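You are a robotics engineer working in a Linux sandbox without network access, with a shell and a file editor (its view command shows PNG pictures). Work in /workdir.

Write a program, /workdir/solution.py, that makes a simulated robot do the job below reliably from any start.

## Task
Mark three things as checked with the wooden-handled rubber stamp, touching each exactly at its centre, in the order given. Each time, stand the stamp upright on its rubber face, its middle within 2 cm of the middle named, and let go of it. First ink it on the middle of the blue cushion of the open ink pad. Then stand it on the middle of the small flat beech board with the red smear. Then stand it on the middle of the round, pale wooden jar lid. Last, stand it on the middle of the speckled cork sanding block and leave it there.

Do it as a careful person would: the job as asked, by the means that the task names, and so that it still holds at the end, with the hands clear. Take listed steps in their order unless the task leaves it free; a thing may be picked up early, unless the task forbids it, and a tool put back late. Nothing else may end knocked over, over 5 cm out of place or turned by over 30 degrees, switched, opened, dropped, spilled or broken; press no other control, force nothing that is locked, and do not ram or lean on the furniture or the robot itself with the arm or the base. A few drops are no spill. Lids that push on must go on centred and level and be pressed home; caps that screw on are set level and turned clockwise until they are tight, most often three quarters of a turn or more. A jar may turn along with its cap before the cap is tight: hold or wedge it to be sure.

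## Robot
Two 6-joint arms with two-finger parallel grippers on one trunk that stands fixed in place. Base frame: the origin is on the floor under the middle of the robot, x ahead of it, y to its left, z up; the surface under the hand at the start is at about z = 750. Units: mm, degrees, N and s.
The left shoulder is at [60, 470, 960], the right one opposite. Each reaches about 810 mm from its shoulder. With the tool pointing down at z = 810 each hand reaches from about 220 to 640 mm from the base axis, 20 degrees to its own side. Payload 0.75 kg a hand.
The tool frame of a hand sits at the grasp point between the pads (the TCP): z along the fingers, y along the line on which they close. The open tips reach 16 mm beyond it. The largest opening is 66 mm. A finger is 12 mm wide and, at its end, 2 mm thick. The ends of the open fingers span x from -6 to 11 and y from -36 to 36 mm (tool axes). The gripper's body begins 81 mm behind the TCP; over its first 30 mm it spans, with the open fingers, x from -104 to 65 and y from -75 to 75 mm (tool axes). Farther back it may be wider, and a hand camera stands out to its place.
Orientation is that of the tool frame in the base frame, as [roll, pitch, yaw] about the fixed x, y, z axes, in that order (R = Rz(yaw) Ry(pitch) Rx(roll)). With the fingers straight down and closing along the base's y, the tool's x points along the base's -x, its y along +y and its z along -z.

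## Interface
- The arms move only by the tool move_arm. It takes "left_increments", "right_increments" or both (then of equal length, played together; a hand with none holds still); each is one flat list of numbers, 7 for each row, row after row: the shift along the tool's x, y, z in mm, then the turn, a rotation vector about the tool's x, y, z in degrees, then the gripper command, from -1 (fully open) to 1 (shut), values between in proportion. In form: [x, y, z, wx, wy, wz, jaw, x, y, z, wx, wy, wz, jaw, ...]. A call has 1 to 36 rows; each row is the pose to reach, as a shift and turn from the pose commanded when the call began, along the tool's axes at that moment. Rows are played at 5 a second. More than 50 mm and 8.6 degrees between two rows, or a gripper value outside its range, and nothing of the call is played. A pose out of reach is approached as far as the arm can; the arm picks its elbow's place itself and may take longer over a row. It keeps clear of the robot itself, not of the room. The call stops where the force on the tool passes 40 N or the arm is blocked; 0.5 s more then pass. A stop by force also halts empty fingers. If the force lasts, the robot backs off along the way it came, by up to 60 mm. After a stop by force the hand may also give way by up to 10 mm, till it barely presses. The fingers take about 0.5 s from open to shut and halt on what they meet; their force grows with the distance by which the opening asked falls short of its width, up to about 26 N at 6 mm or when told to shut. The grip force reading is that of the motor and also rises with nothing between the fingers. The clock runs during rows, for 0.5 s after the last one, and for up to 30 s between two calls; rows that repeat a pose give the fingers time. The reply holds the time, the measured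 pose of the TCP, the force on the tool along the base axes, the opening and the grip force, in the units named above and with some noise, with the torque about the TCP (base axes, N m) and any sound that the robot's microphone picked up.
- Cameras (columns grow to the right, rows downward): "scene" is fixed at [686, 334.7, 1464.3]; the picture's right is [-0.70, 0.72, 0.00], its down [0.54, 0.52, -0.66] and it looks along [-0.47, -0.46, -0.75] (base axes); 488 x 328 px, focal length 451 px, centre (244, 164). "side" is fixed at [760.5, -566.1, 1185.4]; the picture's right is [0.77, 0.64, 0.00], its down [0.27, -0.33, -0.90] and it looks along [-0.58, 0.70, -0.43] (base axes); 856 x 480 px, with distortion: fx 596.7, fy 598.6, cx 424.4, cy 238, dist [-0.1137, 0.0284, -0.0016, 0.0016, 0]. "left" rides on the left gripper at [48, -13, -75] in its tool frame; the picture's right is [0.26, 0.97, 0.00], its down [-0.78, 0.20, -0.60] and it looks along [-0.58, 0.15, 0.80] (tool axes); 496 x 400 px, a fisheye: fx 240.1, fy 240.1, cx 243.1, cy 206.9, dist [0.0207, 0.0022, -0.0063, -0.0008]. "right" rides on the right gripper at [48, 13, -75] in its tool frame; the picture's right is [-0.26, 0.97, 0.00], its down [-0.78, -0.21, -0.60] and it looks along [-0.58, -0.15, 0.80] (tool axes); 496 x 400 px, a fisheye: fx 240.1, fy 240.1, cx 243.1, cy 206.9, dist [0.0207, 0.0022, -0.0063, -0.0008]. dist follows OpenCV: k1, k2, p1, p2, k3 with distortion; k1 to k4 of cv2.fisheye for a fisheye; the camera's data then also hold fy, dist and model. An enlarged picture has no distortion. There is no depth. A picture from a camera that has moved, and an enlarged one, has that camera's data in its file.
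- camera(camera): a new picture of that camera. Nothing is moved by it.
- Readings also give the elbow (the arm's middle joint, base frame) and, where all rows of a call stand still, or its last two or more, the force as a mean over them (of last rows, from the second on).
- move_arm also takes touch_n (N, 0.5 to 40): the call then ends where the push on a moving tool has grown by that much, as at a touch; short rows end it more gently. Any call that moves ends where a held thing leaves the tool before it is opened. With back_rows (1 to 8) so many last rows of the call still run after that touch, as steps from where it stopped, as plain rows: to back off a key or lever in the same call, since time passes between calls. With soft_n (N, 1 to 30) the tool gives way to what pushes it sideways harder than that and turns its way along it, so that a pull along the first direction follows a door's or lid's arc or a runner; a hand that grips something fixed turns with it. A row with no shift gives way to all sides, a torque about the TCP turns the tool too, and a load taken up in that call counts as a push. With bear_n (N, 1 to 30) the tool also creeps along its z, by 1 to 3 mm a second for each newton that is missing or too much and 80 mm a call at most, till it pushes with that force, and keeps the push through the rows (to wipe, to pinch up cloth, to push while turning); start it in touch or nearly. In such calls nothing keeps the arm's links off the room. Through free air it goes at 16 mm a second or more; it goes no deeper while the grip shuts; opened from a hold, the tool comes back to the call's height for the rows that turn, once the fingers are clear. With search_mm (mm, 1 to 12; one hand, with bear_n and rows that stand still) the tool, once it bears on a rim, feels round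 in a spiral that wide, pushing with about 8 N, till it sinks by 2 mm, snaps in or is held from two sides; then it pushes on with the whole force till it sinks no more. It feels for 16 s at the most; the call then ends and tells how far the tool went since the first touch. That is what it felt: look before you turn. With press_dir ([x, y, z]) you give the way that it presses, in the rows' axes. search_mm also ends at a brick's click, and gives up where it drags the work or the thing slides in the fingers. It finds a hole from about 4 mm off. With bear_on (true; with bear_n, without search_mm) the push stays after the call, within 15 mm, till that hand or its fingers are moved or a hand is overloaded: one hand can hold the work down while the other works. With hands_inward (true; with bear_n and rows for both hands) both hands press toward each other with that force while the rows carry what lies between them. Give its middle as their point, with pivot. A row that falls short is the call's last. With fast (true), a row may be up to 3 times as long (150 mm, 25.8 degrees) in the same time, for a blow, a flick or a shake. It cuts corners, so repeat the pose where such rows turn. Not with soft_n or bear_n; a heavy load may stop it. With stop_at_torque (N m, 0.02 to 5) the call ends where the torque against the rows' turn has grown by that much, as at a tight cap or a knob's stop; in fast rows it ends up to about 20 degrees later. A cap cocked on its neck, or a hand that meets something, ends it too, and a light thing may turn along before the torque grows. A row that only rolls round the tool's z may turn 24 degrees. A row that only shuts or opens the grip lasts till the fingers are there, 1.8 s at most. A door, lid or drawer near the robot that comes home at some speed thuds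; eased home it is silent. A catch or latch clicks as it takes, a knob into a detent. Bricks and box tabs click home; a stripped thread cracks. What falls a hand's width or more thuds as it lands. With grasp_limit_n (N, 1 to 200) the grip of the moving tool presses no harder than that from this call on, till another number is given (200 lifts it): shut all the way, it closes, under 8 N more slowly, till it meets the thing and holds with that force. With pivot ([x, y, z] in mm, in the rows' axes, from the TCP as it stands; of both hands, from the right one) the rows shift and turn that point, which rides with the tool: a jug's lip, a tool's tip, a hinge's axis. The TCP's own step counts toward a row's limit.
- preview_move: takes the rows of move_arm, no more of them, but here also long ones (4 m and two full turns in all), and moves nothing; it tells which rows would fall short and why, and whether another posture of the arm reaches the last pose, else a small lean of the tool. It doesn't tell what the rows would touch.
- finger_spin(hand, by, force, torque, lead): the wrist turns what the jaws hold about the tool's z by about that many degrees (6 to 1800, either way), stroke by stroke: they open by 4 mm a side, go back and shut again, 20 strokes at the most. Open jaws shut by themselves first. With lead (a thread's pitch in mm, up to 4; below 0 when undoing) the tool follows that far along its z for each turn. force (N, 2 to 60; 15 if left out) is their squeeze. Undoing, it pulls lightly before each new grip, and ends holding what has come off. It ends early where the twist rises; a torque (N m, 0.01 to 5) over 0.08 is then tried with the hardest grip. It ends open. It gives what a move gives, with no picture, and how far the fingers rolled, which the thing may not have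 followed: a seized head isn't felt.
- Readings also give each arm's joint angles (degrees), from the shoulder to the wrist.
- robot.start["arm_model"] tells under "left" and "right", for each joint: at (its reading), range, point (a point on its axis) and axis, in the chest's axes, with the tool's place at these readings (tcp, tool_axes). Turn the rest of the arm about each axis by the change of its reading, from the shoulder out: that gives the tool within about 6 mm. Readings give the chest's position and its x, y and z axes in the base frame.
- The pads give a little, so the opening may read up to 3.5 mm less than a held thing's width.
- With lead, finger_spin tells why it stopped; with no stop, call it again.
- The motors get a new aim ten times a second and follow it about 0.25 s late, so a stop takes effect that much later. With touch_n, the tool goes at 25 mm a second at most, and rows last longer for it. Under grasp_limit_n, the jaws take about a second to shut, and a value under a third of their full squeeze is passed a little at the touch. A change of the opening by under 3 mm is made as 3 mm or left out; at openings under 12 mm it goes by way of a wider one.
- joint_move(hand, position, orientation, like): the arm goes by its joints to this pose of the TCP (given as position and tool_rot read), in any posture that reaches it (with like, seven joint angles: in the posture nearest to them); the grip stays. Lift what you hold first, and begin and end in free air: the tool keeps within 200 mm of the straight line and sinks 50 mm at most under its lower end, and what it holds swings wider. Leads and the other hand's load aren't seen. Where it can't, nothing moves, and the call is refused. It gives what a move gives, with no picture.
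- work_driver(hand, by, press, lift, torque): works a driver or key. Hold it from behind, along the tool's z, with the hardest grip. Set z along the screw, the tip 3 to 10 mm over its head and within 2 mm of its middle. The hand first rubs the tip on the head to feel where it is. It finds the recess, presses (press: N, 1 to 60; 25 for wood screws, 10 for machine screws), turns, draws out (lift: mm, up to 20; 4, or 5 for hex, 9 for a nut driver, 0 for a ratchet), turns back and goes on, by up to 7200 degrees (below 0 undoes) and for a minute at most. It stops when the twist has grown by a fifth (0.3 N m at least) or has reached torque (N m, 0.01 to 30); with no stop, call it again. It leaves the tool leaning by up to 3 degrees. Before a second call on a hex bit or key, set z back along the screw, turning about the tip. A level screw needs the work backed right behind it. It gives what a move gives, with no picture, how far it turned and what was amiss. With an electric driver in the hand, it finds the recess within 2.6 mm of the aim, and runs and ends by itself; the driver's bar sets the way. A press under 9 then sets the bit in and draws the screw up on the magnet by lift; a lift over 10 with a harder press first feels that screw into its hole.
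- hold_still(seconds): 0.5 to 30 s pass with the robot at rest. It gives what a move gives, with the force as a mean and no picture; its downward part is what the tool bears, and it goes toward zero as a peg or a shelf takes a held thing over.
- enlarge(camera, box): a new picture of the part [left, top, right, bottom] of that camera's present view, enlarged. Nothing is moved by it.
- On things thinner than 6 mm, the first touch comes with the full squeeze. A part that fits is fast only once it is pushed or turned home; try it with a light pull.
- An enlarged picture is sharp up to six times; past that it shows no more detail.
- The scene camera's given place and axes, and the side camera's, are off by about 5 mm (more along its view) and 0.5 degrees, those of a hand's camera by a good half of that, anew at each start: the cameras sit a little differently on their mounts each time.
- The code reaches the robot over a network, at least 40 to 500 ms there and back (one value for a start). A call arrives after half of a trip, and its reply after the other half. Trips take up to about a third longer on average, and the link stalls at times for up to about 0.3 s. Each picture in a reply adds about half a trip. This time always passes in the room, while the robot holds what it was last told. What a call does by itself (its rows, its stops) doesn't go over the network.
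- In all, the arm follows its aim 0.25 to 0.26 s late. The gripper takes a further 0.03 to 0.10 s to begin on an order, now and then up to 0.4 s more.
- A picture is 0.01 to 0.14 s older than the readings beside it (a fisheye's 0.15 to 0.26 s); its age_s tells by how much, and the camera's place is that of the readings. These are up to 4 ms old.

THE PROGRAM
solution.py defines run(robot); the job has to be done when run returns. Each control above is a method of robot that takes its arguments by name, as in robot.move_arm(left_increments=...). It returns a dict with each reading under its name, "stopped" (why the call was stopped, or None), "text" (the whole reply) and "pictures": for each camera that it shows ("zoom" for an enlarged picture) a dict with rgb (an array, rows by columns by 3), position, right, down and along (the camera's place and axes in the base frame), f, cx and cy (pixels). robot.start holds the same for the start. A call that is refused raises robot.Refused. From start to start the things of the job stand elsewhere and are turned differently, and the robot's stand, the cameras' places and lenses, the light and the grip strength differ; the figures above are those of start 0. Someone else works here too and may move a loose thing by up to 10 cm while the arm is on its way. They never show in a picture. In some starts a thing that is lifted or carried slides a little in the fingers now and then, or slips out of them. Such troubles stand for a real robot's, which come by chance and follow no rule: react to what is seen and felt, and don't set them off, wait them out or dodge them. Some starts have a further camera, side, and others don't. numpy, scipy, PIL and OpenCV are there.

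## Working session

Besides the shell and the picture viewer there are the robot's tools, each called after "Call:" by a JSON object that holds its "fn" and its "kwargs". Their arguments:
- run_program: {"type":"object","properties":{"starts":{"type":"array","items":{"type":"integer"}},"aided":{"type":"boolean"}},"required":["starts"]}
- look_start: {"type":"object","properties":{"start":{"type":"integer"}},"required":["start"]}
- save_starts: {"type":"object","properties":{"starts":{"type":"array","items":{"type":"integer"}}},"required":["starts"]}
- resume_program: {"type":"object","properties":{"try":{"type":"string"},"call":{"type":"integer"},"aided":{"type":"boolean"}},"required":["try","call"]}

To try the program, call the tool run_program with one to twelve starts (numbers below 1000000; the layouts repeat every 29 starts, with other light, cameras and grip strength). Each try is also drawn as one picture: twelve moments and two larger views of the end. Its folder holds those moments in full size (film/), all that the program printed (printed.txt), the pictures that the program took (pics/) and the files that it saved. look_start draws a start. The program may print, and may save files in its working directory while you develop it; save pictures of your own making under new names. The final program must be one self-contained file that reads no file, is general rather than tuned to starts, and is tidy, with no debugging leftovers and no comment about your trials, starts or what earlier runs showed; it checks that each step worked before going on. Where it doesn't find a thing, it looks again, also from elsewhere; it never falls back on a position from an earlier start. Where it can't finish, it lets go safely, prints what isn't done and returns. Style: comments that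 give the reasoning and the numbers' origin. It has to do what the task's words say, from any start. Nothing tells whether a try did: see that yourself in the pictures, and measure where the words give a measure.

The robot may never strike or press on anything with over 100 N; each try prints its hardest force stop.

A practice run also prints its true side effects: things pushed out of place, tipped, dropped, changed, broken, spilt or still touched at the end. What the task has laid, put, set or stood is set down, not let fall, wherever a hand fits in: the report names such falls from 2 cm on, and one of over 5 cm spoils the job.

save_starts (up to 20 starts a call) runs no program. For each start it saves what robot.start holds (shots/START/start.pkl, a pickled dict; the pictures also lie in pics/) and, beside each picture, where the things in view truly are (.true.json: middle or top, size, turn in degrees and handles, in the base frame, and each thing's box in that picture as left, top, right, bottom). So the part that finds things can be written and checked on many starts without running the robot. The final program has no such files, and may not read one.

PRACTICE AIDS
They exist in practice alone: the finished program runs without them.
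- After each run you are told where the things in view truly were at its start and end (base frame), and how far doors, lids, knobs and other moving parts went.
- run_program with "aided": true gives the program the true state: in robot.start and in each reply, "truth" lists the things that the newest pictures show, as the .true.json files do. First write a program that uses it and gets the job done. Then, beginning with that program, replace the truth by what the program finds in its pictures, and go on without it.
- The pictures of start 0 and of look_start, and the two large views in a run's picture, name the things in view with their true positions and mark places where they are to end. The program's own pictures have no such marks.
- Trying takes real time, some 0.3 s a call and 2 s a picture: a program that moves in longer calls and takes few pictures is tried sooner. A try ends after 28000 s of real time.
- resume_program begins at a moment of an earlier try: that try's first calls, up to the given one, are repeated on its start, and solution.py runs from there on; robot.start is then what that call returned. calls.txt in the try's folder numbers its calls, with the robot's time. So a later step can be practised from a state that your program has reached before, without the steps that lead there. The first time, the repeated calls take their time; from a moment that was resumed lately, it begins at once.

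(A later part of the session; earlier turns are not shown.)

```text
truly, at the start (base frame, mm): rubber stamp middle [406.0, 72.0, 789.0], turned -90.0 degrees; ink pad top [454.0, 195.0, 764.0], turned 104.0 degrees; beech base board middle [494.0, 39.0, 756.0], turned 98.0 degrees; lid middle [530.0, -110.0, 763.0], turned -90.0 degrees; sanding block middle [383.0, -135.0, 765.0], turned -100.0 degrees; ink pad middle [419.0, 187.0, 758.0], turned 104.0 degrees; sponge middle [420.0, -350.0, 766.0]; long steel bolt middle [532.0, 260.0, 753.0], turned 50.0 degrees; large brass pulley middle [560.0, 190.0, 756.0], turned -82.0 degrees; large brass pulley middle [605.0, 130.0, 756.0], turned -104.0 degrees; wooden sorting tray middle [450.0, 430.0, 763.0], turned -90.0 degrees; windmill sails middle [729.0, 180.0, 959.0], turned to -0.0 degrees (shut 0.0, open 360.0); kitchen scale tare button middle [674.0, -125.0, 769.0], slid to -0.0 (shut 0.0, open 2.0); green five-hole strip middle [655.0, 80.0, 750.0], turned -102.0 degrees
truly, at the end (base frame, mm): rubber stamp middle [386.0, -140.0, 819.0], turned -98.0 degrees; ink pad top [454.0, 195.0, 764.0], turned 104.0 degrees; beech base board middle [494.0, 39.0, 756.0], turned 98.0 degrees; lid middle [530.0, -110.0, 763.0], turned -90.0 degrees; sanding block middle [383.0, -135.0, 765.0], turned -100.0 degrees; sponge middle [420.0, -350.0, 766.0]; wooden sorting tray middle [450.0, 430.0, 763.0], turned -90.0 degrees; cleaning cloth middle [453.0, -504.0, 751.0], its own corners [[354.0, -411.0, 751.0], [358.0, -598.0, 751.0], [546.0, -595.0, 751.0], [542.0, -408.0, 751.0]], 100% lying open; ink pad middle [419.0, 187.0, 758.0], turned 104.0 degrees; long steel bolt middle [532.0, 260.0, 753.0],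 turned 50.0 degrees; oil dish middle [640.0, -400.0, 773.0], turned -90.0 degrees; large brass pulley middle [560.0, 190.0, 756.0], turned -82.0 degrees; windmill sails middle [729.0, 180.0, 959.0], turned to -0.0 degrees (shut 0.0, open 360.0); large brass pulley middle [605.0, 130.0, 756.0], turned -104.0 degrees
truly, parts that move: windmill sails turns from 0 (shut) to 360 (open) degrees: -0 at the start, -0 to -0 on the way, -0 at the end; kitchen scale tare button slides from 0 (shut) to 2 (open) mm: -0 at the start, -0 to -0 on the way, -0 at the end; winding key turns from 0 (shut) to 360 (open) degrees: 0 at the start, 0 to 0 on the way, 0 at the end; brake lever turns from 0 (shut) to 30 (open) degrees: -0 at the start, -0 to -0 on the way, -0 at the end; spray bottle trigger turns from 0 (shut) to 20 (open) degrees: -0 at the start, -0 to -0 on the way, -0 at the end
 -119.0, 837.0]] tcp [ 530.7 -109.7  832.6]
open [  0.4   0.4 -18.6]
  pic right left stamp [ 535. -119.  814.] -102.0 0 [[535.0, -119.0, 836.0]] tcp [ 494.  -119.5  878.5]
  pic scene placed stamp [ 535. -119.  814.] -102.0 0 [[535.0, -119.0, 836.0]] tcp None
  pic side placed stamp [ 535. -119.  814.] -102.0 0 [[535.0, -119.0, 836.0]] tcp None
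PLACED lid [ 5. -9.] [775.0, 853.0] 0 -12.0
sanding block {'left': (43.6, 60.0, -46.1, -36.9, 7.2), 'right': (0.9, 20.0, 36.4, 41.0, 2.6)} right
  settle right [ 507. -139.  930.] [[0.0, -1.3, -0.8], [-0.7, -0.7, -0.3]] F [-13.3 -11.5  -2.5] lag [[-1.7, -0.7, 0.0], [0.6, 0.1, -0.1]]
  pic right far stamp [ 535. -119.  814.] -102.0 0 [[535.0, -119.0, 836.0]] tcp [ 506.8 -140.   929.7]
  settle right [ 522. -129.  881.] [[-0.4, -0.5, -1.1]] F [-17.5 -11.8   0.3] lag [[-1.7, -0.6, -0.2], [0.5, 0.1, -0.1]]
  pic right near stamp [ 535. -119.  814.] -102.0 0 [[535.0, -119.0, 836.0]] tcp [ 521.4 -129.2  880. ]
  settle right [ 536. -118.  833.] [[0.3, -0.5, 0.4]] F [-17.4 -12.6   2.5] lag [[-1.7, -0.2, -0.8], [0.4, 0.1, -0.1]]
  pic right around stamp [ 535. -119.  814.] -102.0 0 [[535.0, -119.0, 836.0]] tcp [ 536.1 -118.9  833.6]
width 26.8 27.9
  pic right shut stamp [ 537. -122.  815.] -102.0 2 [[538.0, -122.0, 837.0]] tcp [ 537.7 -117.3  834.5]
lift [-1.1 -0.5 -4. ] 26.8
carry [4.5 2.9 8.7] 26.8
  pic right standoff stamp [ 351. -171.  848.] -98.0 1 [[351.0, -171.0, 870.0]] tcp [ 349.8 -164.9  868.2]
  settle right [ 383. -135.  858.] [[-0.8, 0.2, -0.1]] F [-10.5 -10.8   0.8] lag [[-1.1, -0.5, -0.1], [0.6, 0.3, 0.0]]
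  pic right over stamp [ 382. -142.  838.] -98.0 2 [[383.0, -141.0, 860.0]] tcp [ 382.2 -134.8  857.4]
   down [  0.9  -0.6 -10.4] [2.4 1.7 6.2] 26.8 expected contact at -18
   down [  1.3  -0.1 -13.6] [2.3 1.9 4.9] 26.8 expected contact at -18
   down [  1.4  -0.1 -16.4] [2.4 2.7 5.5] 26.8 expected contact at -18
   down [  1.2  -0.2 -18.3] [0.8 1.6 7.6] 26.8 expected contact at -18
   down [  2.    0.5 -18.7] [ 1.6 -0.4  8.8] 26.8 expected contact at -18
  pic right down stamp [ 386. -141.  819.] -98.0 1 [[386.0, -141.0, 841.0]] tcp [ 385.  -134.5  838.8]
open [  3.1   1.5 -18. ]
  pic right left stamp [ 386. -140.  819.] -98.0 0 [[386.0, -140.0, 841.0]] tcp [ 369.4 -146.9  894.3]
  pic scene placed stamp [ 386. -140.  819.] -98.0 0 [[386.0, -140.0, 841.0]] tcp None
  pic side placed stamp [ 386. -140.  819.] -98.0 0 [[386.0, -140.0, 841.0]] tcp None
PLACED sanding block [ 3. -5.] [780.0, 858.0] 0 2.0

start 6: the program ran to its end; ended at 174 s after 134 calls; force stops 0; side effects: none; picture: runs/007_start6/film.png
truly, at the start (base frame, mm): rubber stamp middle [414.0, 48.0, 789.0], turned -90.0 degrees; ink pad top [383.0, 229.0, 764.0], turned -171.0 degrees; beech base board middle [593.0, 34.0, 756.0], turned -94.0 degrees; lid middle [530.0, -110.0, 763.0], turned -90.0 degrees; sanding block middle [397.0, -159.0, 765.0], turned 162.0 degrees; ink pad middle [388.0, 193.0, 758.0], turned -171.0 degrees; sponge middle [420.0, -350.0, 766.0]; long steel bolt middle [532.0, 260.0, 753.0], turned 50.0 degrees; large brass pulley middle [560.0, 190.0, 756.0], turned -82.0 degrees; large brass pulley middle [605.0, 130.0, 756.0], turned -104.0 degrees; kitchen scale tare button middle [674.0, -125.0, 769.0], slid to -0.0 (shut 0.0, open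 2.0); windmill sails middle [729.0, 180.0, 959.0], turned to -0.0 degrees (shut 0.0, open 360.0); wooden sorting tray middle [450.0, 430.0, 763.0], turned -90.0 degrees; green five-hole strip middle [655.0, 80.0, 750.0], turned -102.0 degrees
truly, at the end (base frame, mm): rubber stamp middle [398.0, -157.0, 819.0], turned -26.0 degrees; ink pad top [383.0, 229.0, 764.0], turned -171.0 degrees; beech base board middle [593.0, 34.0, 756.0], turned -94.0 degrees; lid middle [530.0, -110.0, 763.0], turned -90.0 degrees; sanding block middle [397.0, -159.0, 765.0], turned 162.0 degrees; sponge middle [420.0, -350.0, 766.0]; wooden sorting tray middle [450.0, 430.0, 763.0], turned -90.0 degrees; cleaning cloth middle [453.0, -504.0, 751.0], its own corners [[354.0, -410.0, 751.0], [358.0, -598.0, 751.0], [546.0, -595.0, 751.0], [542.0, -407.0, 751.0]], 100% lying open; ink pad middle [388.0, 193.0, 758.0], turned -171.0 degrees; green five-hole strip middle [474.0, 519.0, 754.0], turned -82.0 degrees; red five-hole strip middle [502.0, 520.0, 754.0], turned -96.0 degrees; long steel bolt middle [532.0, 260.0, 753.0], turned 50.0 degrees; oil dish middle [640.0, -400.0, 773.0], turned -90.0 degrees; large brass pulley middle [560.0, 190.0, 756.0], turned -82.0 degrees; windmill sails middle [729.0, 180.0, 959.0], turned to -0.0 degrees (shut 0.0, open 360.0); large brass pulley middle [605.0, 130.0, 756.0], turned -104.0 degrees
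truly, parts that move: kitchen scale tare button slides from 0 (shut) to 2 (open) mm: -0 at the start, -0 to -0 on the way, -0 at the end; windmill sails turns from 0 (shut) to 360 (open) degrees: -0 at the start, -0 to -0 on the way, -0 at the end; winding key turns from 0 (shut) to 360 (open) degrees: 0 at the start, 0 to 0 on the way, 0 at the end; brake lever turns from 0 (shut) to 30 (open) degrees: -0 at the start, -0 to -0 on the way, -0 at the end; spray bottle trigger turns from 0 (shut) to 20 (open) degrees: -0 at the start, -0 to -0 on the way, -0 at the end
.1  838.4]
open [ -1.    2.7 -15.5]
  pic right left stamp [ 522. -106.  814.] -45.0 0 [[522.0, -106.0, 836.0]] tcp [ 484.7 -114.6  875.3]
  pic scene placed stamp [ 522. -106.  814.] -45.0 0 [[522.0, -106.0, 836.0]] tcp None
  pic side placed stamp [ 522. -106.  814.] -45.0 0 [[522.0, -106.0, 836.0]] tcp None
PLACED lid [-8.  4.] [775.0, 853.0] 0 45.0
sanding block {'left': (16.3, 60.0, -31.3, -36.8, 32.6), 'right': (0.9, 20.0, 33.2, 52.7, 7.5)} right
  settle right [ 493. -125.  930.] [[-0.1, -2.7, -2.0], [0.3, 0.6, -0.9]] F [18.  13.3 -0.1] lag [[-1.9, -0.7, -0.3], [0.6, 0.4, 0.3]]
  pic right far stamp [ 522. -106.  814.] -45.0 0 [[522.0, -106.0, 836.0]] tcp [ 493.7 -124.1  929.1]
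  settle right [ 508. -115.  881.] [[0.9, 1.7, 1.9], [1.3, 0.5, 0.5], [-0.8, -1.3, -2.3], [-0.3, 0.3, -0.7]] F [ 0.4  1.8 -7.2] lag [[-1.9, -0.4, -0.2], [0.6, 0.4, 0.1]]
  pic right near stamp [ 522. -106.  814.] -45.0 0 [[522.0, -106.0, 836.0]] tcp [ 508.  -114.7  880.4]
  settle right [ 523. -105.  833.] [[0.5, -1.0, 0.1]] F [-16.5 -12.2   2.6] lag [[-1.9, -0.2, -0.5], [0.5, 0.4, 0.1]]
  pic right around stamp [ 522. -106.  814.] -45.0 0 [[522.0, -106.0, 836.0]] tcp [ 523.4 -106.4  833.3]
width 27.7 32.9
  pic right shut stamp [ 522. -104.  814.] -45.0 0 [[522.0, -104.0, 836.0]] tcp [ 524.2 -106.   833.1]
lift [-1.3 -1.1 -3.8] 27.7
carry [1.  1.9 7.4] 27.7
  pic right standoff stamp [ 367. -195.  848.] -26.0 2 [[367.0, -195.0, 869.0]] tcp [ 367.7 -196.9  865.5]
  settle right [ 397. -159.  856.] [[-1.3, 0.4, -0.2]] F [-9.9 -9.   2. ] lag [[-1.2, -0.4, -0.5], [0.8, 0.5, 0.0]]
  pic right over stamp [ 395. -157.  838.] -26.0 1 [[394.0, -157.0, 859.0]] tcp [ 395.7 -158.6  855.9]
   down [  0.   -0.4 -11.9] [2.3 1.2 5. ] 27.6 expected contact at -18
   down [  0.   -0.4 -14.3] [1.9 1.9 5.6] 27.6 expected contact at -18
   down [  0.1  -0.6 -17. ] [2.  1.9 5.8] 27.6 expected contact at -18
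   down [  0.7   0.  -18. ] [1.9 2.  9.8] 27.6 expected contact at -18
   down [  1.7   0.9 -18.3] [ 2.1  1.1 11.6] 27.6 expected contact at -18
  pic right down stamp [ 398. -156.  820.] -26.0 1 [[397.0, -156.0, 841.0]] tcp [ 398.7 -158.1  837.8]
open [  0.3  -0.3 -22.9]
  pic right left stamp [ 398. -157.  819.] -26.0 0 [[398.0, -157.0, 841.0]] tcp [ 383.7 -176.1  889.3]
  pic scene placed stamp [ 398. -157.  819.] -26.0 0 [[398.0, -157.0, 841.0]] tcp None
  pic side placed stamp [ 398. -157.  819.] -26.0 0 [[398.0, -157.0, 841.0]] tcp None
PLACED sanding block [1. 2.] [780.0, 858.0] 0 -8.0

start 7: the program ran to its end; ended at 140 s after 135 calls; force stops 0; side effects: none; picture: runs/007_start7/film.png
truly, at the start (base frame, mm): rubber stamp middle [332.0, -15.0, 789.0], turned -90.0 degrees; ink pad top [321.0, 152.0, 764.0], turned 86.0 degrees; beech base board middle [425.0, 25.0, 756.0], turned -103.0 degrees; lid middle [430.0, -110.0, 763.0], turned -90.0 degrees; sanding block middle [280.0, -153.0, 765.0], turned 145.0 degrees; ink pad middle [285.0, 155.0, 758.0], turned 86.0 degrees; large brass pulley middle [460.0, 190.0, 756.0], turned -82.0 degrees; long steel bolt middle [432.0, 260.0, 753.0], turned 50.0 degrees; sponge middle [320.0, -350.0, 766.0]; spray bottle trigger middle [690.0, -233.0, 975.0], turned to -0.0 degrees (shut 0.0, open 20.0); large brass pulley middle [505.0, 130.0, 756.0], turned -104.0 degrees; windmill sails middle [629.0, 180.0, 959.0], turned to -0.0 degrees (shut 0.0, open 360.0); kitchen scale tare button middle [574.0, -125.0, 769.0], slid to -0.0 (shut 0.0, open 2.0); oil dish middle [540.0, -400.0, 773.0], turned -90.0 degrees; green five-hole strip middle [555.0, 80.0, 750.0], turned -102.0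 degrees; spray bottle middle [690.0, -270.0, 885.0], turned -90.0 degrees
truly, at the end (base frame, mm): rubber stamp middle [279.0, -150.0, 819.0], turned -43.0 degrees; ink pad top [321.0, 152.0, 764.0], turned 86.0 degrees; beech base board middle [425.0, 25.0, 756.0], turned -103.0 degrees; lid middle [430.0, -110.0, 763.0], turned -90.0 degrees; sanding block middle [280.0, -153.0, 765.0], turned 145.0 degrees; sponge middle [320.0, -350.0, 766.0]; wooden sorting tray middle [350.0, 430.0, 763.0], turned -90.0 degrees; cleaning cloth middle [353.0, -504.0, 751.0], its own corners [[254.0, -410.0, 751.0], [258.0, -598.0, 751.0], [446.0, -595.0, 751.0], [442.0, -408.0, 751.0]], 100% lying open; long steel bolt middle [432.0, 260.0, 753.0], turned 50.0 degrees; oil dish middle [540.0, -400.0, 773.0], turned -90.0 degrees; pick-up magnet middle [500.0, 490.0, 764.0], turned -90.0 degrees; large brass pulley middle [460.0, 190.0, 756.0], turned -82.0 degrees; ink pad middle [285.0, 155.0, 758.0], turned 86.0 degrees; windmill sails middle [629.0, 180.0, 959.0], turned to -0.0 degrees (shut 0.0, open 360.0); glass storage jar middle [581.0, -536.0, 807.0], turned 50.0 degrees; hoist lead screw middle [678.0, 450.0, 880.0], turned to -0.0 degrees (shut 0.0, open 360.0)
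truly, parts that move: spray bottle trigger turns from 0 (shut) to 20 (open) degrees: -0 at the start, -0 to -0 on the way, -0 at the end; windmill sails turns from 0 (shut) to 360 (open) degrees: -0 at the start, -0 to -0 on the way, -0 at the end; kitchen scale tare button slides from 0 (shut) to 2 (open) mm: -0 at the start, -0 to -0 on the way, -0 at the end; winding key turns from 0 (shut) to 360 (open) degrees: 0 at the start, 0 to 0 on the way, 0 at the end; hoist lead screw turns from 0 (shut) to 360 (open) degrees: -0 at the start, -0 to -0 on the way, -0 at the end; hoist drive shaft turns from 0 (shut) to 360 (open) degrees: -0 at the start, -0 to -0 on the way, -0 at the end
ct at -18
  pic right down stamp [ 427. -109.  815.] -106.0 2 [[426.0, -109.0, 837.0]] tcp [ 430.8 -109.9  833.2]
open [  1.    0.5 -17.5]
  pic right left stamp [ 428. -110.  814.] -106.0 0 [[428.0, -110.0, 836.0]] tcp [ 413.  -126.9  888.6]
  pic scene placed stamp [ 428. -110.  814.] -106.0 0 [[428.0, -110.0, 836.0]] tcp None
  pic side placed stamp [ 428. -110.  814.] -106.0 0 [[428.0, -110.0, 836.0]] tcp None
PLACED lid [-2.  0.] [775.0, 853.0] 0 -16.0
sanding block {'left': (7.7, 45.0, -72.6, -40.6, 38.9), 'right': (0.2, 5.0, 19.4, 80.2, 10.1)} right
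  settle right [ 420. -113.  936.] [[-0.9, 0.4, 0.4]] F [1.2 1.5 6.9] lag [[-1.6, 0.0, -0.2], [0.6, 0.5, -0.3]]
  pic right far stamp [ 428. -110.  814.] -106.0 0 [[428.0, -110.0, 836.0]] tcp [ 418.9 -112.5  936. ]
  settle right [ 424. -111.  884.] [[-0.6, 0.1, 0.9]] F [2.  3.8 6.2] lag [[-1.6, 0.0, -0.4], [0.7, 0.5, -0.3]]
  pic right near stamp [ 428. -110.  814.] -106.0 0 [[428.0, -110.0, 836.0]] tcp [ 423.5 -111.3  884.7]
  settle right [ 428. -110.  833.] [[-1.4, -0.2, -0.5], [-0.9, -2.1, -3.9], [0.3, 0.9, 0.4]] F [-0.7 -1.1 -8.4] lag [[-1.6, -0.3, 0.0], [0.9, -0.0, -0.1]]
  pic right around stamp [ 428. -110.  814.] -106.0 0 [[428.0, -110.0, 836.0]] tcp [ 428.5 -109.   833.4]
width 27.4 33.2
  pic right shut stamp [ 427. -106.  815.] -105.0 0 [[427.0, -106.0, 837.0]] tcp [ 428.6 -108.8  834.3]
lift [-0.4 -0.5 -3.6] 27.4
carry [2.6 1.6 7.1] 27.4
  pic right standoff stamp [ 274. -199.  846.] -43.0 1 [[273.0, -199.0, 868.0]] tcp [ 274.1 -200.7  865.4]
  settle right [ 280. -153.  856.] [[-0.1, 0.4, -1.0]] F [ -7.7 -11.    2.4] lag [[-1.1, -0.5, -0.2], [0.9, 0.4, 0.1]]
  pic right over stamp [ 279. -151.  836.] -43.0 1 [[279.0, -150.0, 858.0]] tcp [ 279.9 -152.6  855.3]
   down [ -0.4  -0.2 -11.7] [2.6 2.3 6.1] 27.4 expected contact at -18
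   down [ -0.2  -0.4 -15. ] [1.5 1.4 6.3] 27.4 expected contact at -18
   down [ -0.4  -0.4 -17.5] [2.2 2.4 7.1] 27.4 expected contact at -18
   down [  0.2   0.4 -17.5] [-1.  -2.  12.7] 27.4 expected contact at -18
  pic right down stamp [ 279. -150.  819.] -43.0 1 [[279.0, -150.0, 841.0]] tcp [ 280.2 -152.6  838.8]
open [  0.1   0.6 -17.6]
  pic right left stamp [ 279. -150.  819.] -43.0 0 [[279.0, -150.0, 841.0]] tcp [ 279.  -156.3  897.3]
  pic scene placed stamp [ 279. -150.  819.] -43.0 0 [[279.0, -150.0, 841.0]] tcp None
  pic side placed stamp [ 279. -150.  819.] -43.0 0 [[279.0, -150.0, 841.0]] tcp None
PLACED sanding block [-1.  3.] [780.0, 858.0] 0 -8.0

start 8: the program ran to its end; ended at 132 s after 140 calls; force stops 0; side effects: none; picture: runs/007_start8/film.png
truly, at the start (base frame, mm): rubber stamp middle [359.0, -115.0, 789.0], turned -90.0 degrees; ink pad top [360.0, 111.0, 764.0], turned -43.0 degrees; beech base board middle [474.0, -14.0, 756.0], turned -177.0 degrees; lid middle [480.0, -160.0, 763.0], turned -90.0 degrees; sanding block middle [328.0, -229.0, 765.0], turned -118.0 degrees; sponge middle [370.0, -400.0, 766.0]; ink pad middle [384.0, 138.0, 758.0], turned -43.0 degrees; kitchen scale tare button middle [624.0, -175.0, 769.0], slid to -0.0 (shut 0.0, open 2.0); spray bottle trigger middle [740.0, -283.0, 975.0], turned to -0.0 degrees (shut 0.0, open 20.0); oil dish middle [590.0, -450.0, 773.0], turned -90.0 degrees; large brass pulley middle [510.0, 140.0, 756.0], turned -82.0 degrees; long steel bolt middle [482.0, 210.0, 753.0], turned 50.0 degrees; cleaning cloth middle [403.0, -554.0, 751.0], its own corners [[304.0, -461.0, 751.0], [308.0, -648.0, 751.0], [496.0, -645.0, 751.0], [492.0, -458.0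, 751.0]], 100% lying open; large brass pulley middle [555.0, 80.0, 756.0], turned -104.0 degrees; windmill sails middle [679.0, 130.0, 959.0], turned to -0.0 degrees (shut 0.0, open 360.0); green five-hole strip middle [605.0, 30.0, 750.0], turned -102.0 degrees
truly, at the end (base frame, mm): rubber stamp middle [331.0, -235.0, 819.0], turned -107.0 degrees; ink pad top [361.0, 110.0, 764.0], turned -42.0 degrees; beech base board middle [474.0, -14.0, 756.0], turned -177.0 degrees; lid middle [480.0, -160.0, 763.0], turned -90.0 degrees; sanding block middle [328.0, -229.0, 765.0], turned -118.0 degrees; sponge middle [370.0, -400.0, 766.0]; long steel bolt middle [338.0, 405.0, 757.0], turned -70.0 degrees; wooden sorting tray middle [400.0, 380.0, 763.0], turned -90.0 degrees; square brass nut middle [335.0, 486.0, 755.0], turned -40.0 degrees; square brass nut middle [342.0, 495.0, 755.0], turned -80.0 degrees; green five-hole strip middle [424.0, 469.0, 754.0], turned -82.0 degrees; red five-hole strip middle [452.0, 470.0, 754.0], turned -96.0 degrees; cleaning cloth middle [403.0, -554.0, 751.0], its own corners [[304.0, -461.0, 751.0], [308.0, -648.0, 751.0], [496.0, -645.0, 751.0], [492.0, -458.0, 751.0]], 100% lying open; pick-up magnet middle [550.0, 440.0, 764.0], turned -90.0 degrees; long steel bolt middle [482.0, 210.0, 753.0], turned 50.0 degrees; green triangular bracket middle [455.0, 568.0, 756.0], turned -55.0 degrees
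truly, parts that move: kitchen scale tare button slides from 0 (shut) to 2 (open) mm: -0 at the start, -0 to -0 on the way, -0 at the end; spray bottle trigger turns from 0 (shut) to 20 (open) degrees: -0 at the start, -0 to -0 on the way, -0 at the end; windmill sails turns from 0 (shut) to 360 (open) degrees: -0 at the start, -0 to -0 on the way, -0 at the end; winding key turns from 0 (shut) to 360 (open) degrees: 0 at the start, 0 to 0 on the way, 0 at the end
p [ 486. -165.  814.] -63.0 0 [[485.0, -165.0, 836.0]] tcp [ 480.1 -156.7  832.9]
open [ -0.8   2.1 -21. ]
  pic right left stamp [ 486. -165.  814.] -63.0 0 [[486.0, -165.0, 836.0]] tcp [ 458.3 -172.4  882.6]
  pic scene placed stamp [ 486. -165.  814.] -63.0 0 [[486.0, -165.0, 836.0]] tcp None
  pic side placed stamp [ 486. -165.  814.] -63.0 0 [[486.0, -165.0, 836.0]] tcp None
PLACED lid [ 6. -5.] [775.0, 853.0] 0 27.0
sanding block {'left': (142.0, 60.0, -56.1, -84.0, 27.1), 'right': (0.3, 5.0, 60.6, 16.9, 11.4)} right
  settle right [ 482. -173.  936.] [[-0.6, 0.1, -2.3], [-0.5, -0.0, -1.8], [1.1, -1.3, 1.9], [-0.6, 1.6, 1.4]] F [ 4.9  2.4 -4.7] lag [[-1.7, -0.5, -0.1], [0.4, 0.3, 0.2]]
  pic right far stamp [ 486. -165.  814.] -63.0 0 [[486.0, -165.0, 836.0]] tcp [ 481.1 -171.   937. ]
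  settle right [ 484. -169.  884.] [[-0.6, 1.9, 1.7], [-0.7, 1.8, -1.5], [-1.6, 0.9, -1.5], [-1.2, 0.2, -0.9]] F [12.4  9.9 -3. ] lag [[-1.9, -0.5, -0.5], [0.4, 0.7, -0.0]]
  pic right near stamp [ 486. -165.  814.] -63.0 0 [[486.0, -165.0, 836.0]] tcp [ 482.7 -168.4  882.9]
  settle right [ 486. -165.  833.] [[-0.5, -0.8, -1.2], [1.2, 0.2, -0.7]] F [-15.4 -11.1   0.9] lag [[-1.9, -0.4, 0.1], [0.4, 0.1, 0.2]]
  pic right around stamp [ 486. -165.  814.] -63.0 0 [[486.0, -165.0, 836.0]] tcp [ 487.3 -164.6  832.3]
width 27.1 20.8
  pic right shut stamp [ 490. -167.  814.] -62.0 0 [[490.0, -167.0, 836.0]] tcp [ 487.4 -164.7  832.3]
lift [-0.2  1.   0.1] 27.1
carry [3.8 2.  8.2] 27.1
  pic right standoff stamp [ 287. -249.  846.] -107.0 2 [[287.0, -248.0, 868.0]] tcp [ 284.  -241.5  865.5]
  settle right [ 328. -229.  855.] [[0.7, -0.5, -0.2]] F [-9.3 -7.8  0.2] lag [[-1.0, -0.3, -0.4], [0.7, 0.7, 0.2]]
  pic right over stamp [ 331. -237.  836.] -107.0 3 [[332.0, -236.0, 858.0]] tcp [ 328.7 -229.5  855.1]
   down [ -1.4   0.4 -12.1] [3.  1.1 5.9] 27.1 expected contact at -18
   down [ -1.4   0.3 -15.3] [-0.1 -0.4  5.1] 27.1 expected contact at -18
   down [  0.    1.8 -15.9] [ 2.7  1.  10.6] 27.1 expected contact at -18
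  pic right down stamp [ 331. -235.  820.] -107.0 3 [[332.0, -234.0, 842.0]] tcp [ 328.  -227.2  839.4]
open [ -1.1   0.8 -19. ]
  pic right left stamp [ 331. -235.  819.] -107.0 0 [[331.0, -235.0, 841.0]] tcp [ 321.6 -230.5  895.8]
  pic scene placed stamp [ 331. -235.  819.] -107.0 0 [[331.0, -235.0, 841.0]] tcp None
  pic side placed stamp [ 331. -235.  819.] -107.0 0 [[331.0, -235.0, 841.0]] tcp None
PLACED sanding block [ 3. -6.] [780.0, 858.0] 0 11.0

start 9: the program ran to its end; ended at 175 s after 145 calls; force stops 0; side effects: none; picture: runs/007_start9/film.png
truly, at the start (base frame, mm): rubber stamp middle [321.0, 13.0, 789.0], turned -90.0 degrees; ink pad top [373.0, 209.0, 764.0], turned 116.0 degrees; beech base board middle [437.0, 40.0, 756.0], turned -92.0 degrees; lid middle [480.0, -110.0, 763.0], turned -90.0 degrees; sanding block middle [358.0, -116.0, 765.0], turned 70.0 degrees; ink pad middle [341.0, 193.0, 758.0], turned 116.0 degrees; sponge middle [370.0, -350.0, 766.0]; long steel bolt middle [482.0, 260.0, 753.0], turned 50.0 degrees; large brass pulley middle [510.0, 190.0, 756.0], turned -82.0 degrees; large brass pulley middle [555.0, 130.0, 756.0], turned -104.0 degrees; windmill sails middle [679.0, 180.0, 959.0], turned to -0.0 degrees (shut 0.0, open 360.0); kitchen scale tare button middle [624.0, -125.0, 769.0], slid to -0.0 (shut 0.0, open 2.0); wooden sorting tray middle [400.0, 430.0, 763.0], turned -90.0 degrees; green five-hole strip middle [605.0, 80.0, 750.0], turned -102.0 degrees; long steel bolt middle [338.0, 455.0, 757.0], turned -70.0 degrees; spray bottle trigger middle [740.0, -233.0, 975.0], turned to -0.0 degrees (shut 0.0, open 20.0)
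truly, at the end (base frame, mm): rubber stamp middle [362.0, -120.0, 819.0], turned -100.0 degrees; ink pad top [374.0, 209.0, 764.0], turned 116.0 degrees; beech base board middle [437.0, 40.0, 756.0], turned -92.0 degrees; lid middle [480.0, -110.0, 763.0], turned -90.0 degrees; sanding block middle [358.0, -116.0, 765.0], turned 70.0 degrees; sponge middle [370.0, -350.0, 766.0]; long steel bolt middle [338.0, 455.0, 757.0], turned -70.0 degrees; wooden sorting tray middle [400.0, 430.0, 763.0], turned -90.0 degrees; cleaning cloth middle [403.0, -504.0, 751.0], its own corners [[304.0, -411.0, 751.0], [308.0, -598.0, 751.0], [496.0, -595.0, 751.0], [492.0, -408.0, 751.0]], 100% lying open; green five-hole strip middle [424.0, 519.0, 754.0], turned -82.0 degrees; ink pad middle [341.0, 193.0, 758.0], turned 116.0 degrees; red five-hole strip middle [452.0, 520.0, 754.0], turned -96.0 degrees; long steel bolt middle [482.0, 260.0, 753.0], turned 50.0 degrees; pick-up magnet middle [550.0, 490.0, 764.0], turned -90.0 degrees; oil dish middle [590.0, -400.0, 773.0], turned -90.0 degrees; large brass pulley middle [510.0, 190.0, 756.0], turned -82.0 degrees
truly, parts that move: windmill sails turns from 0 (shut) to 360 (open) degrees: -0 at the start, -0 to -0 on the way, -0 at the end; kitchen scale tare button slides from 0 (shut) to 2 (open) mm: -0 at the start, -0 to -0 on the way, -0 at the end; spray bottle trigger turns from 0 (shut) to 20 (open) degrees: -0 at the start, -0 to -0 on the way, -0 at the end; winding key turns from 0 (shut) to 360 (open) degrees: 0 at the start, 0 to 0 on the way, 0 at the end
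 -91.0 1 [[485.0, -119.0, 837.0]] tcp [ 480.6 -111.3  834.9]
open [  0.3  -2.4 -17.2]
  pic right left stamp [ 485. -120.  814.] -91.0 0 [[485.0, -120.0, 836.0]] tcp [ 456.  -130.2  890.6]
  pic scene placed stamp [ 485. -120.  814.] -91.0 0 [[485.0, -120.0, 836.0]] tcp None
  pic side placed stamp [ 485. -120.  814.] -91.0 0 [[485.0, -120.0, 836.0]] tcp None
PLACED lid [  5. -10.] [775.0, 853.0] 0 -1.0
sanding block {'left': (12.5, 50.0, -44.2, -38.0, 25.2), 'right': (0.3, 10.0, 49.5, 39.9, 9.4)} right
  settle right [ 474. -133.  934.] [[0.5, -0.6, 0.3]] F [1.6 0.8 4.9] lag [[-1.1, -0.5, -0.1], [0.9, 0.0, 0.1]]
  pic right far stamp [ 485. -120.  814.] -91.0 0 [[485.0, -120.0, 836.0]] tcp [ 474.2 -133.8  934.8]
  settle right [ 480. -126.  883.] [[0.1, -0.6, -0.6]] F [2.7 1.3 4.6] lag [[-1.1, -0.5, 0.2], [1.0, -0.3, 0.1]]
  pic right near stamp [ 485. -120.  814.] -91.0 0 [[485.0, -120.0, 836.0]] tcp [ 479.7 -126.9  882.7]
  settle right [ 485. -120.  833.] [[-0.7, -0.9, -3.5], [1.4, 1.9, -3.1], [0.1, 0.5, -0.6]] F [15.9 12.1 -5.4] lag [[-1.7, 0.0, -0.3], [0.3, 0.0, 0.4]]
  pic right around stamp [ 485. -120.  814.] -91.0 0 [[485.0, -120.0, 836.0]] tcp [ 485.4 -119.1  832.4]
width 27.0 25.8
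  pic right shut stamp [ 487. -122.  815.] -90.0 0 [[488.0, -122.0, 836.0]] tcp [ 485.4 -119.2  832.5]
lift [-3.5 -3.4 -4.2] 27.0
carry [0.3 2.3 9.4] 27.0
  pic right standoff stamp [ 322. -150.  848.] -100.0 1 [[322.0, -150.0, 870.0]] tcp [ 319.9 -145.8  866.9]
  settle right [ 358. -116.  856.] [[0.8, 0.9, -1.5], [-1.1, -0.7, -3.4], [0.2, -0.6, -1.6], [1.4, 0.8, -1.4]] F [10.1 12.1 -4.3] lag [[-1.3, -0.8, -0.1], [0.9, -0.0, 0.2]]
  pic right over stamp [ 362. -120.  836.] -100.0 1 [[362.0, -119.0, 858.0]] tcp [ 359.4 -115.2  854.1]
   down [  0.6  -0.3 -11. ] [1.5 1.9 5.6] 27.0 expected contact at -18
   down [  0.2  -0.3 -14.7] [1.2 1.4 5.1] 27.0 expected contact at -18
   down [  0.7   0.  -17.4] [0.4 0.2 5.2] 27.0 expected contact at -18
   down [  1.6   0.9 -17.5] [-1.7  0.3  7.7] 27.0 expected contact at -18
  pic right down stamp [ 362. -120.  820.] -100.0 1 [[362.0, -119.0, 841.0]] tcp [ 359.6 -115.1  838. ]
open [  1.2   0.4 -19.9]
  pic right left stamp [ 362. -120.  819.] -100.0 0 [[362.0, -120.0, 841.0]] tcp [ 353.7 -123.5  897.4]
  pic scene placed stamp [ 362. -120.  819.] -100.0 0 [[362.0, -120.0, 841.0]] tcp None
  pic side placed stamp [ 362. -120.  819.] -100.0 0 [[362.0, -120.0, 841.0]] tcp None
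PLACED sanding block [ 4. -4.] [780.0, 858.0] 0 10.0

start 10: the program ran to its end; ended at 129 s after 128 calls; force stops 0; side effects: none; picture: runs/007_start10/film.png
truly, at the start (base frame, mm): rubber stamp middle [373.0, 61.0, 789.0], turned -90.0 degrees; ink pad top [397.0, 233.0, 764.0], turned 79.0 degrees; beech base board middle [544.0, 80.0, 756.0], turned -98.0 degrees; lid middle [480.0, -60.0, 763.0], turned -90.0 degrees; sanding block middle [362.0, -73.0, 765.0], turned -94.0 degrees; ink pad middle [361.0, 240.0, 758.0], turned 79.0 degrees; large brass pulley middle [510.0, 240.0, 756.0], turned -82.0 degrees; long steel bolt middle [482.0, 310.0, 753.0], turned 50.0 degrees; large brass pulley middle [555.0, 180.0, 756.0], turned -104.0 degrees; windmill sails middle [679.0, 230.0, 959.0], turned to -0.0 degrees (shut 0.0, open 360.0); green five-hole strip middle [605.0, 130.0, 750.0], turned -102.0 degrees; wooden sorting tray middle [400.0, 480.0, 763.0], turned -90.0 degrees; sponge middle [370.0, -300.0, 766.0]; long steel bolt middle [338.0, 505.0, 757.0], turned -70.0 degrees; winding key middle [720.0, 167.0, 802.0], turned to 0.0 degrees (shut 0.0, open 360.0); clockwork windmill middle [720.0, 230.0, 862.0], turned -90.0 degrees
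truly, at the end (base frame, mm): rubber stamp middle [356.0, -68.0, 819.0], turned -82.0 degrees; ink pad top [397.0, 233.0, 764.0], turned 79.0 degrees; beech base board middle [544.0, 80.0, 756.0], turned -98.0 degrees; lid middle [480.0, -60.0, 763.0], turned -90.0 degrees; sanding block middle [362.0, -73.0, 765.0], turned -94.0 degrees; sponge middle [370.0, -300.0, 766.0]; cleaning cloth middle [403.0, -454.0, 751.0], its own corners [[304.0, -360.0, 751.0], [308.0, -548.0, 751.0], [496.0, -545.0, 751.0], [492.0, -357.0, 751.0]], 100% lying open; wooden sorting tray middle [400.0, 480.0, 763.0], turned -90.0 degrees; ink pad middle [361.0, 240.0, 758.0], turned 79.0 degrees; long steel bolt middle [482.0, 310.0, 753.0], turned 50.0 degrees; green five-hole strip middle [424.0, 569.0, 754.0], turned -82.0 degrees; large brass pulley middle [510.0, 240.0, 756.0], turned -82.0 degrees; red five-hole strip middle [452.0, 570.0, 754.0], turned -96.0 degrees; glass storage jar middle [598.0, -478.0, 807.0], turned 24.0 degrees; oil dish middle [590.0, -350.0, 773.0], turned -90.0 degrees; pick-up magnet middle [550.0, 540.0, 764.0], turned -90.0 degrees
truly, parts that move: windmill sails turns from 0 (shut) to 360 (open) degrees: -0 at the start, -0 to -0 on the way, -0 at the end; winding key turns from 0 (shut) to 360 (open) degrees: 0 at the start, 0 to 0 on the way, 0 at the end; kitchen scale tare button slides from 0 (shut) to 2 (open) mm: -0 at the start, -0 to -0 on the way, -0 at the end; spray bottle trigger turns from 0 (shut) to 20 (open) degrees: -0 at the start, -0 to -0 on the way, -0 at the end; brake lever turns from 0 (shut) to 30 (open) degrees: -0 at the start, -0 to -0 on the way, -0 at the end
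 [ -0.2  -0.6 -12.1] [ 1.9 -3.8  4.8] 28.2 expected contact at -18
   down [  0.2  -1.1 -12.1] [-2.1  0.9  7.2] 28.2 expected contact at -18
  pic left down stamp [484. -56. 815.] -66.0 3 [[485.0, -56.0, 837.0]] tcp [480.2 -61.1 839.1]
open [  0.8  -0.4 -13.2]
  pic left left stamp [483. -56. 814.] -66.0 0 [[483.0, -56.0, 836.0]] tcp [457.  -30.2 885. ]
  pic scene placed stamp [483. -56. 814.] -66.0 0 [[483.0, -56.0, 836.0]] tcp None
  pic side placed stamp [483. -56. 814.] -66.0 0 [[483.0, -56.0, 836.0]] tcp None
PLACED lid [3. 4.] [775.0, 853.0] 0 24.0
sanding block {'left': (4.7, 40.0, -51.2, -80.9, 1.7), 'right': (1.0, 20.0, 49.4, 32.7, 11.4)} right
  settle right [461. -82. 930.] [[2.3, 0.2, 1.7], [0.7, 1.0, 0.1]] F [2.9 2.3 5.1] lag [[-0.6, -0.5, -0.1], [0.6, 0.5, 0.0]]
  pic right far stamp [483. -56. 814.] -66.0 0 [[483.0, -56.0, 836.0]] tcp [461.4 -81.  930.1]
  settle right [472. -68. 881.] [[0.4, -0.0, -0.9]] F [-14.4 -13.4   1. ] lag [[-0.6, -0.1, -0.6], [0.3, 0.5, 0.0]]
  pic right near stamp [483. -56. 814.] -66.0 0 [[483.0, -56.0, 836.0]] tcp [472.7 -68.5 880.2]
  settle right [484. -55. 833.] [[-0.3, -0.3, 0.5]] F [-15.2 -15.3   3.1] lag [[-0.6, -0.2, -0.6], [0.4, 0.5, 0.0]]
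  pic right around stamp [483. -56. 814.] -66.0 0 [[483.0, -56.0, 836.0]] tcp [483.4 -55.5 833.7]
width 27.3 29.6
  pic right shut stamp [479. -52. 815.] -66.0 0 [[479.0, -52.0, 836.0]] tcp [484.3 -54.3 834. ]
lift [ -2.6  -2.5 -16.2] 27.3
carry [1.6 1.9 5.7] 27.3
  pic right standoff stamp [314. -92. 846.] -82.0 3 [[314.0, -93.0, 868.0]] tcp [321.5 -98.1 864.7]
  settle right [362. -73. 857.] [[-1.0, 0.4, 0.2]] F [2.7 4.  5.9] lag [[-1.2, -0.6, -0.4], [0.6, 0.5, 0.3]]
  pic right over stamp [353. -67. 838.] -82.0 1 [[354.0, -68.0, 860.0]] tcp [361.  -72.6 857.2]
   down [  1.2  -0.5 -10.6] [1.4 4.  5.8] 27.3 expected contact at -18
   down [  1.4  -0.8 -13.4] [1.8 4.6 6.7] 27.3 expected contact at -18
   down [  1.3  -1.4 -17.9] [1.3 2.5 5.7] 27.3 expected contact at -18
   down [  2.3  -0.9 -18.1] [2.  4.7 8.8] 27.3 expected contact at -18
  pic right down stamp [356. -68. 820.] -82.0 2 [[356.0, -69.0, 842.0]] tcp [364.3 -73.9 838.9]
open [  1.9  -0.8 -18.2]
  pic right left stamp [356. -68. 819.] -82.0 0 [[356.0, -68.0, 841.0]] tcp [346.4 -84.  895.7]
  pic scene placed stamp [356. -68. 819.] -82.0 0 [[356.0, -68.0, 841.0]] tcp None
  pic side placed stamp [356. -68. 819.] -82.0 0 [[356.0, -68.0, 841.0]] tcp None
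PLACED sanding block [-6.  5.] [780.0, 858.0] 0 12.0

start 11: the program ran to its end; ended at 145 s after 146 calls; force stops 0; side effects: none; picture: runs/007_start11/film.png
truly, at the start (base frame, mm): rubber stamp middle [378.0, -20.0, 789.0], turned -90.0 degrees; ink pad top [387.0, 70.0, 764.0], turned 2.0 degrees; beech base board middle [525.0, -15.0, 756.0], turned 178.0 degrees; lid middle [480.0, -160.0, 763.0], turned -90.0 degrees; sanding block middle [327.0, -130.0, 765.0], turned 32.0 degrees; ink pad middle [385.0, 106.0, 758.0], turned 2.0 degrees; sponge middle [370.0, -400.0, 766.0]; large brass pulley middle [510.0, 140.0, 756.0], turned -82.0 degrees; kitchen scale tare button middle [624.0, -175.0, 769.0], slid to -0.0 (shut 0.0, open 2.0); windmill sails middle [679.0, 130.0, 959.0], turned to -0.0 degrees (shut 0.0, open 360.0); large brass pulley middle [555.0, 80.0, 756.0], turned -104.0 degrees; wooden sorting tray middle [400.0, 380.0, 763.0], turned -90.0 degrees; spray bottle trigger middle [740.0, -283.0, 975.0], turned to -0.0 degrees (shut 0.0, open 20.0)
truly, at the end (base frame, mm): rubber stamp middle [328.0, -132.0, 819.0], turned 11.0 degrees; ink pad top [386.0, 70.0, 764.0], turned 2.0 degrees; beech base board middle [525.0, -15.0, 756.0], turned 178.0 degrees; lid middle [480.0, -160.0, 763.0], turned -90.0 degrees; sanding block middle [327.0, -130.0, 765.0], turned 32.0 degrees; sponge middle [370.0, -400.0, 766.0]; long steel bolt middle [338.0, 405.0, 757.0], turned -70.0 degrees; wooden sorting tray middle [400.0, 380.0, 763.0], turned -90.0 degrees; square brass nut middle [335.0, 486.0, 755.0], turned -40.0 degrees; green five-hole strip middle [424.0, 469.0, 754.0], turned -82.0 degrees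; red five-hole strip middle [452.0, 470.0, 754.0], turned -96.0 degrees; cleaning cloth middle [403.0, -554.0, 751.0], its own corners [[304.0, -461.0, 751.0], [308.0, -648.0, 751.0], [496.0, -645.0, 751.0], [492.0, -458.0, 751.0]], 100% lying open; pick-up magnet middle [550.0, 440.0, 764.0], turned -90.0 degrees; green triangular bracket middle [455.0, 568.0, 756.0], turned -55.0 degrees; oil dish middle [590.0, -450.0, 773.0], turned -90.0 degrees; ink pad middle [385.0, 106.0, 758.0], turned 2.0 degrees
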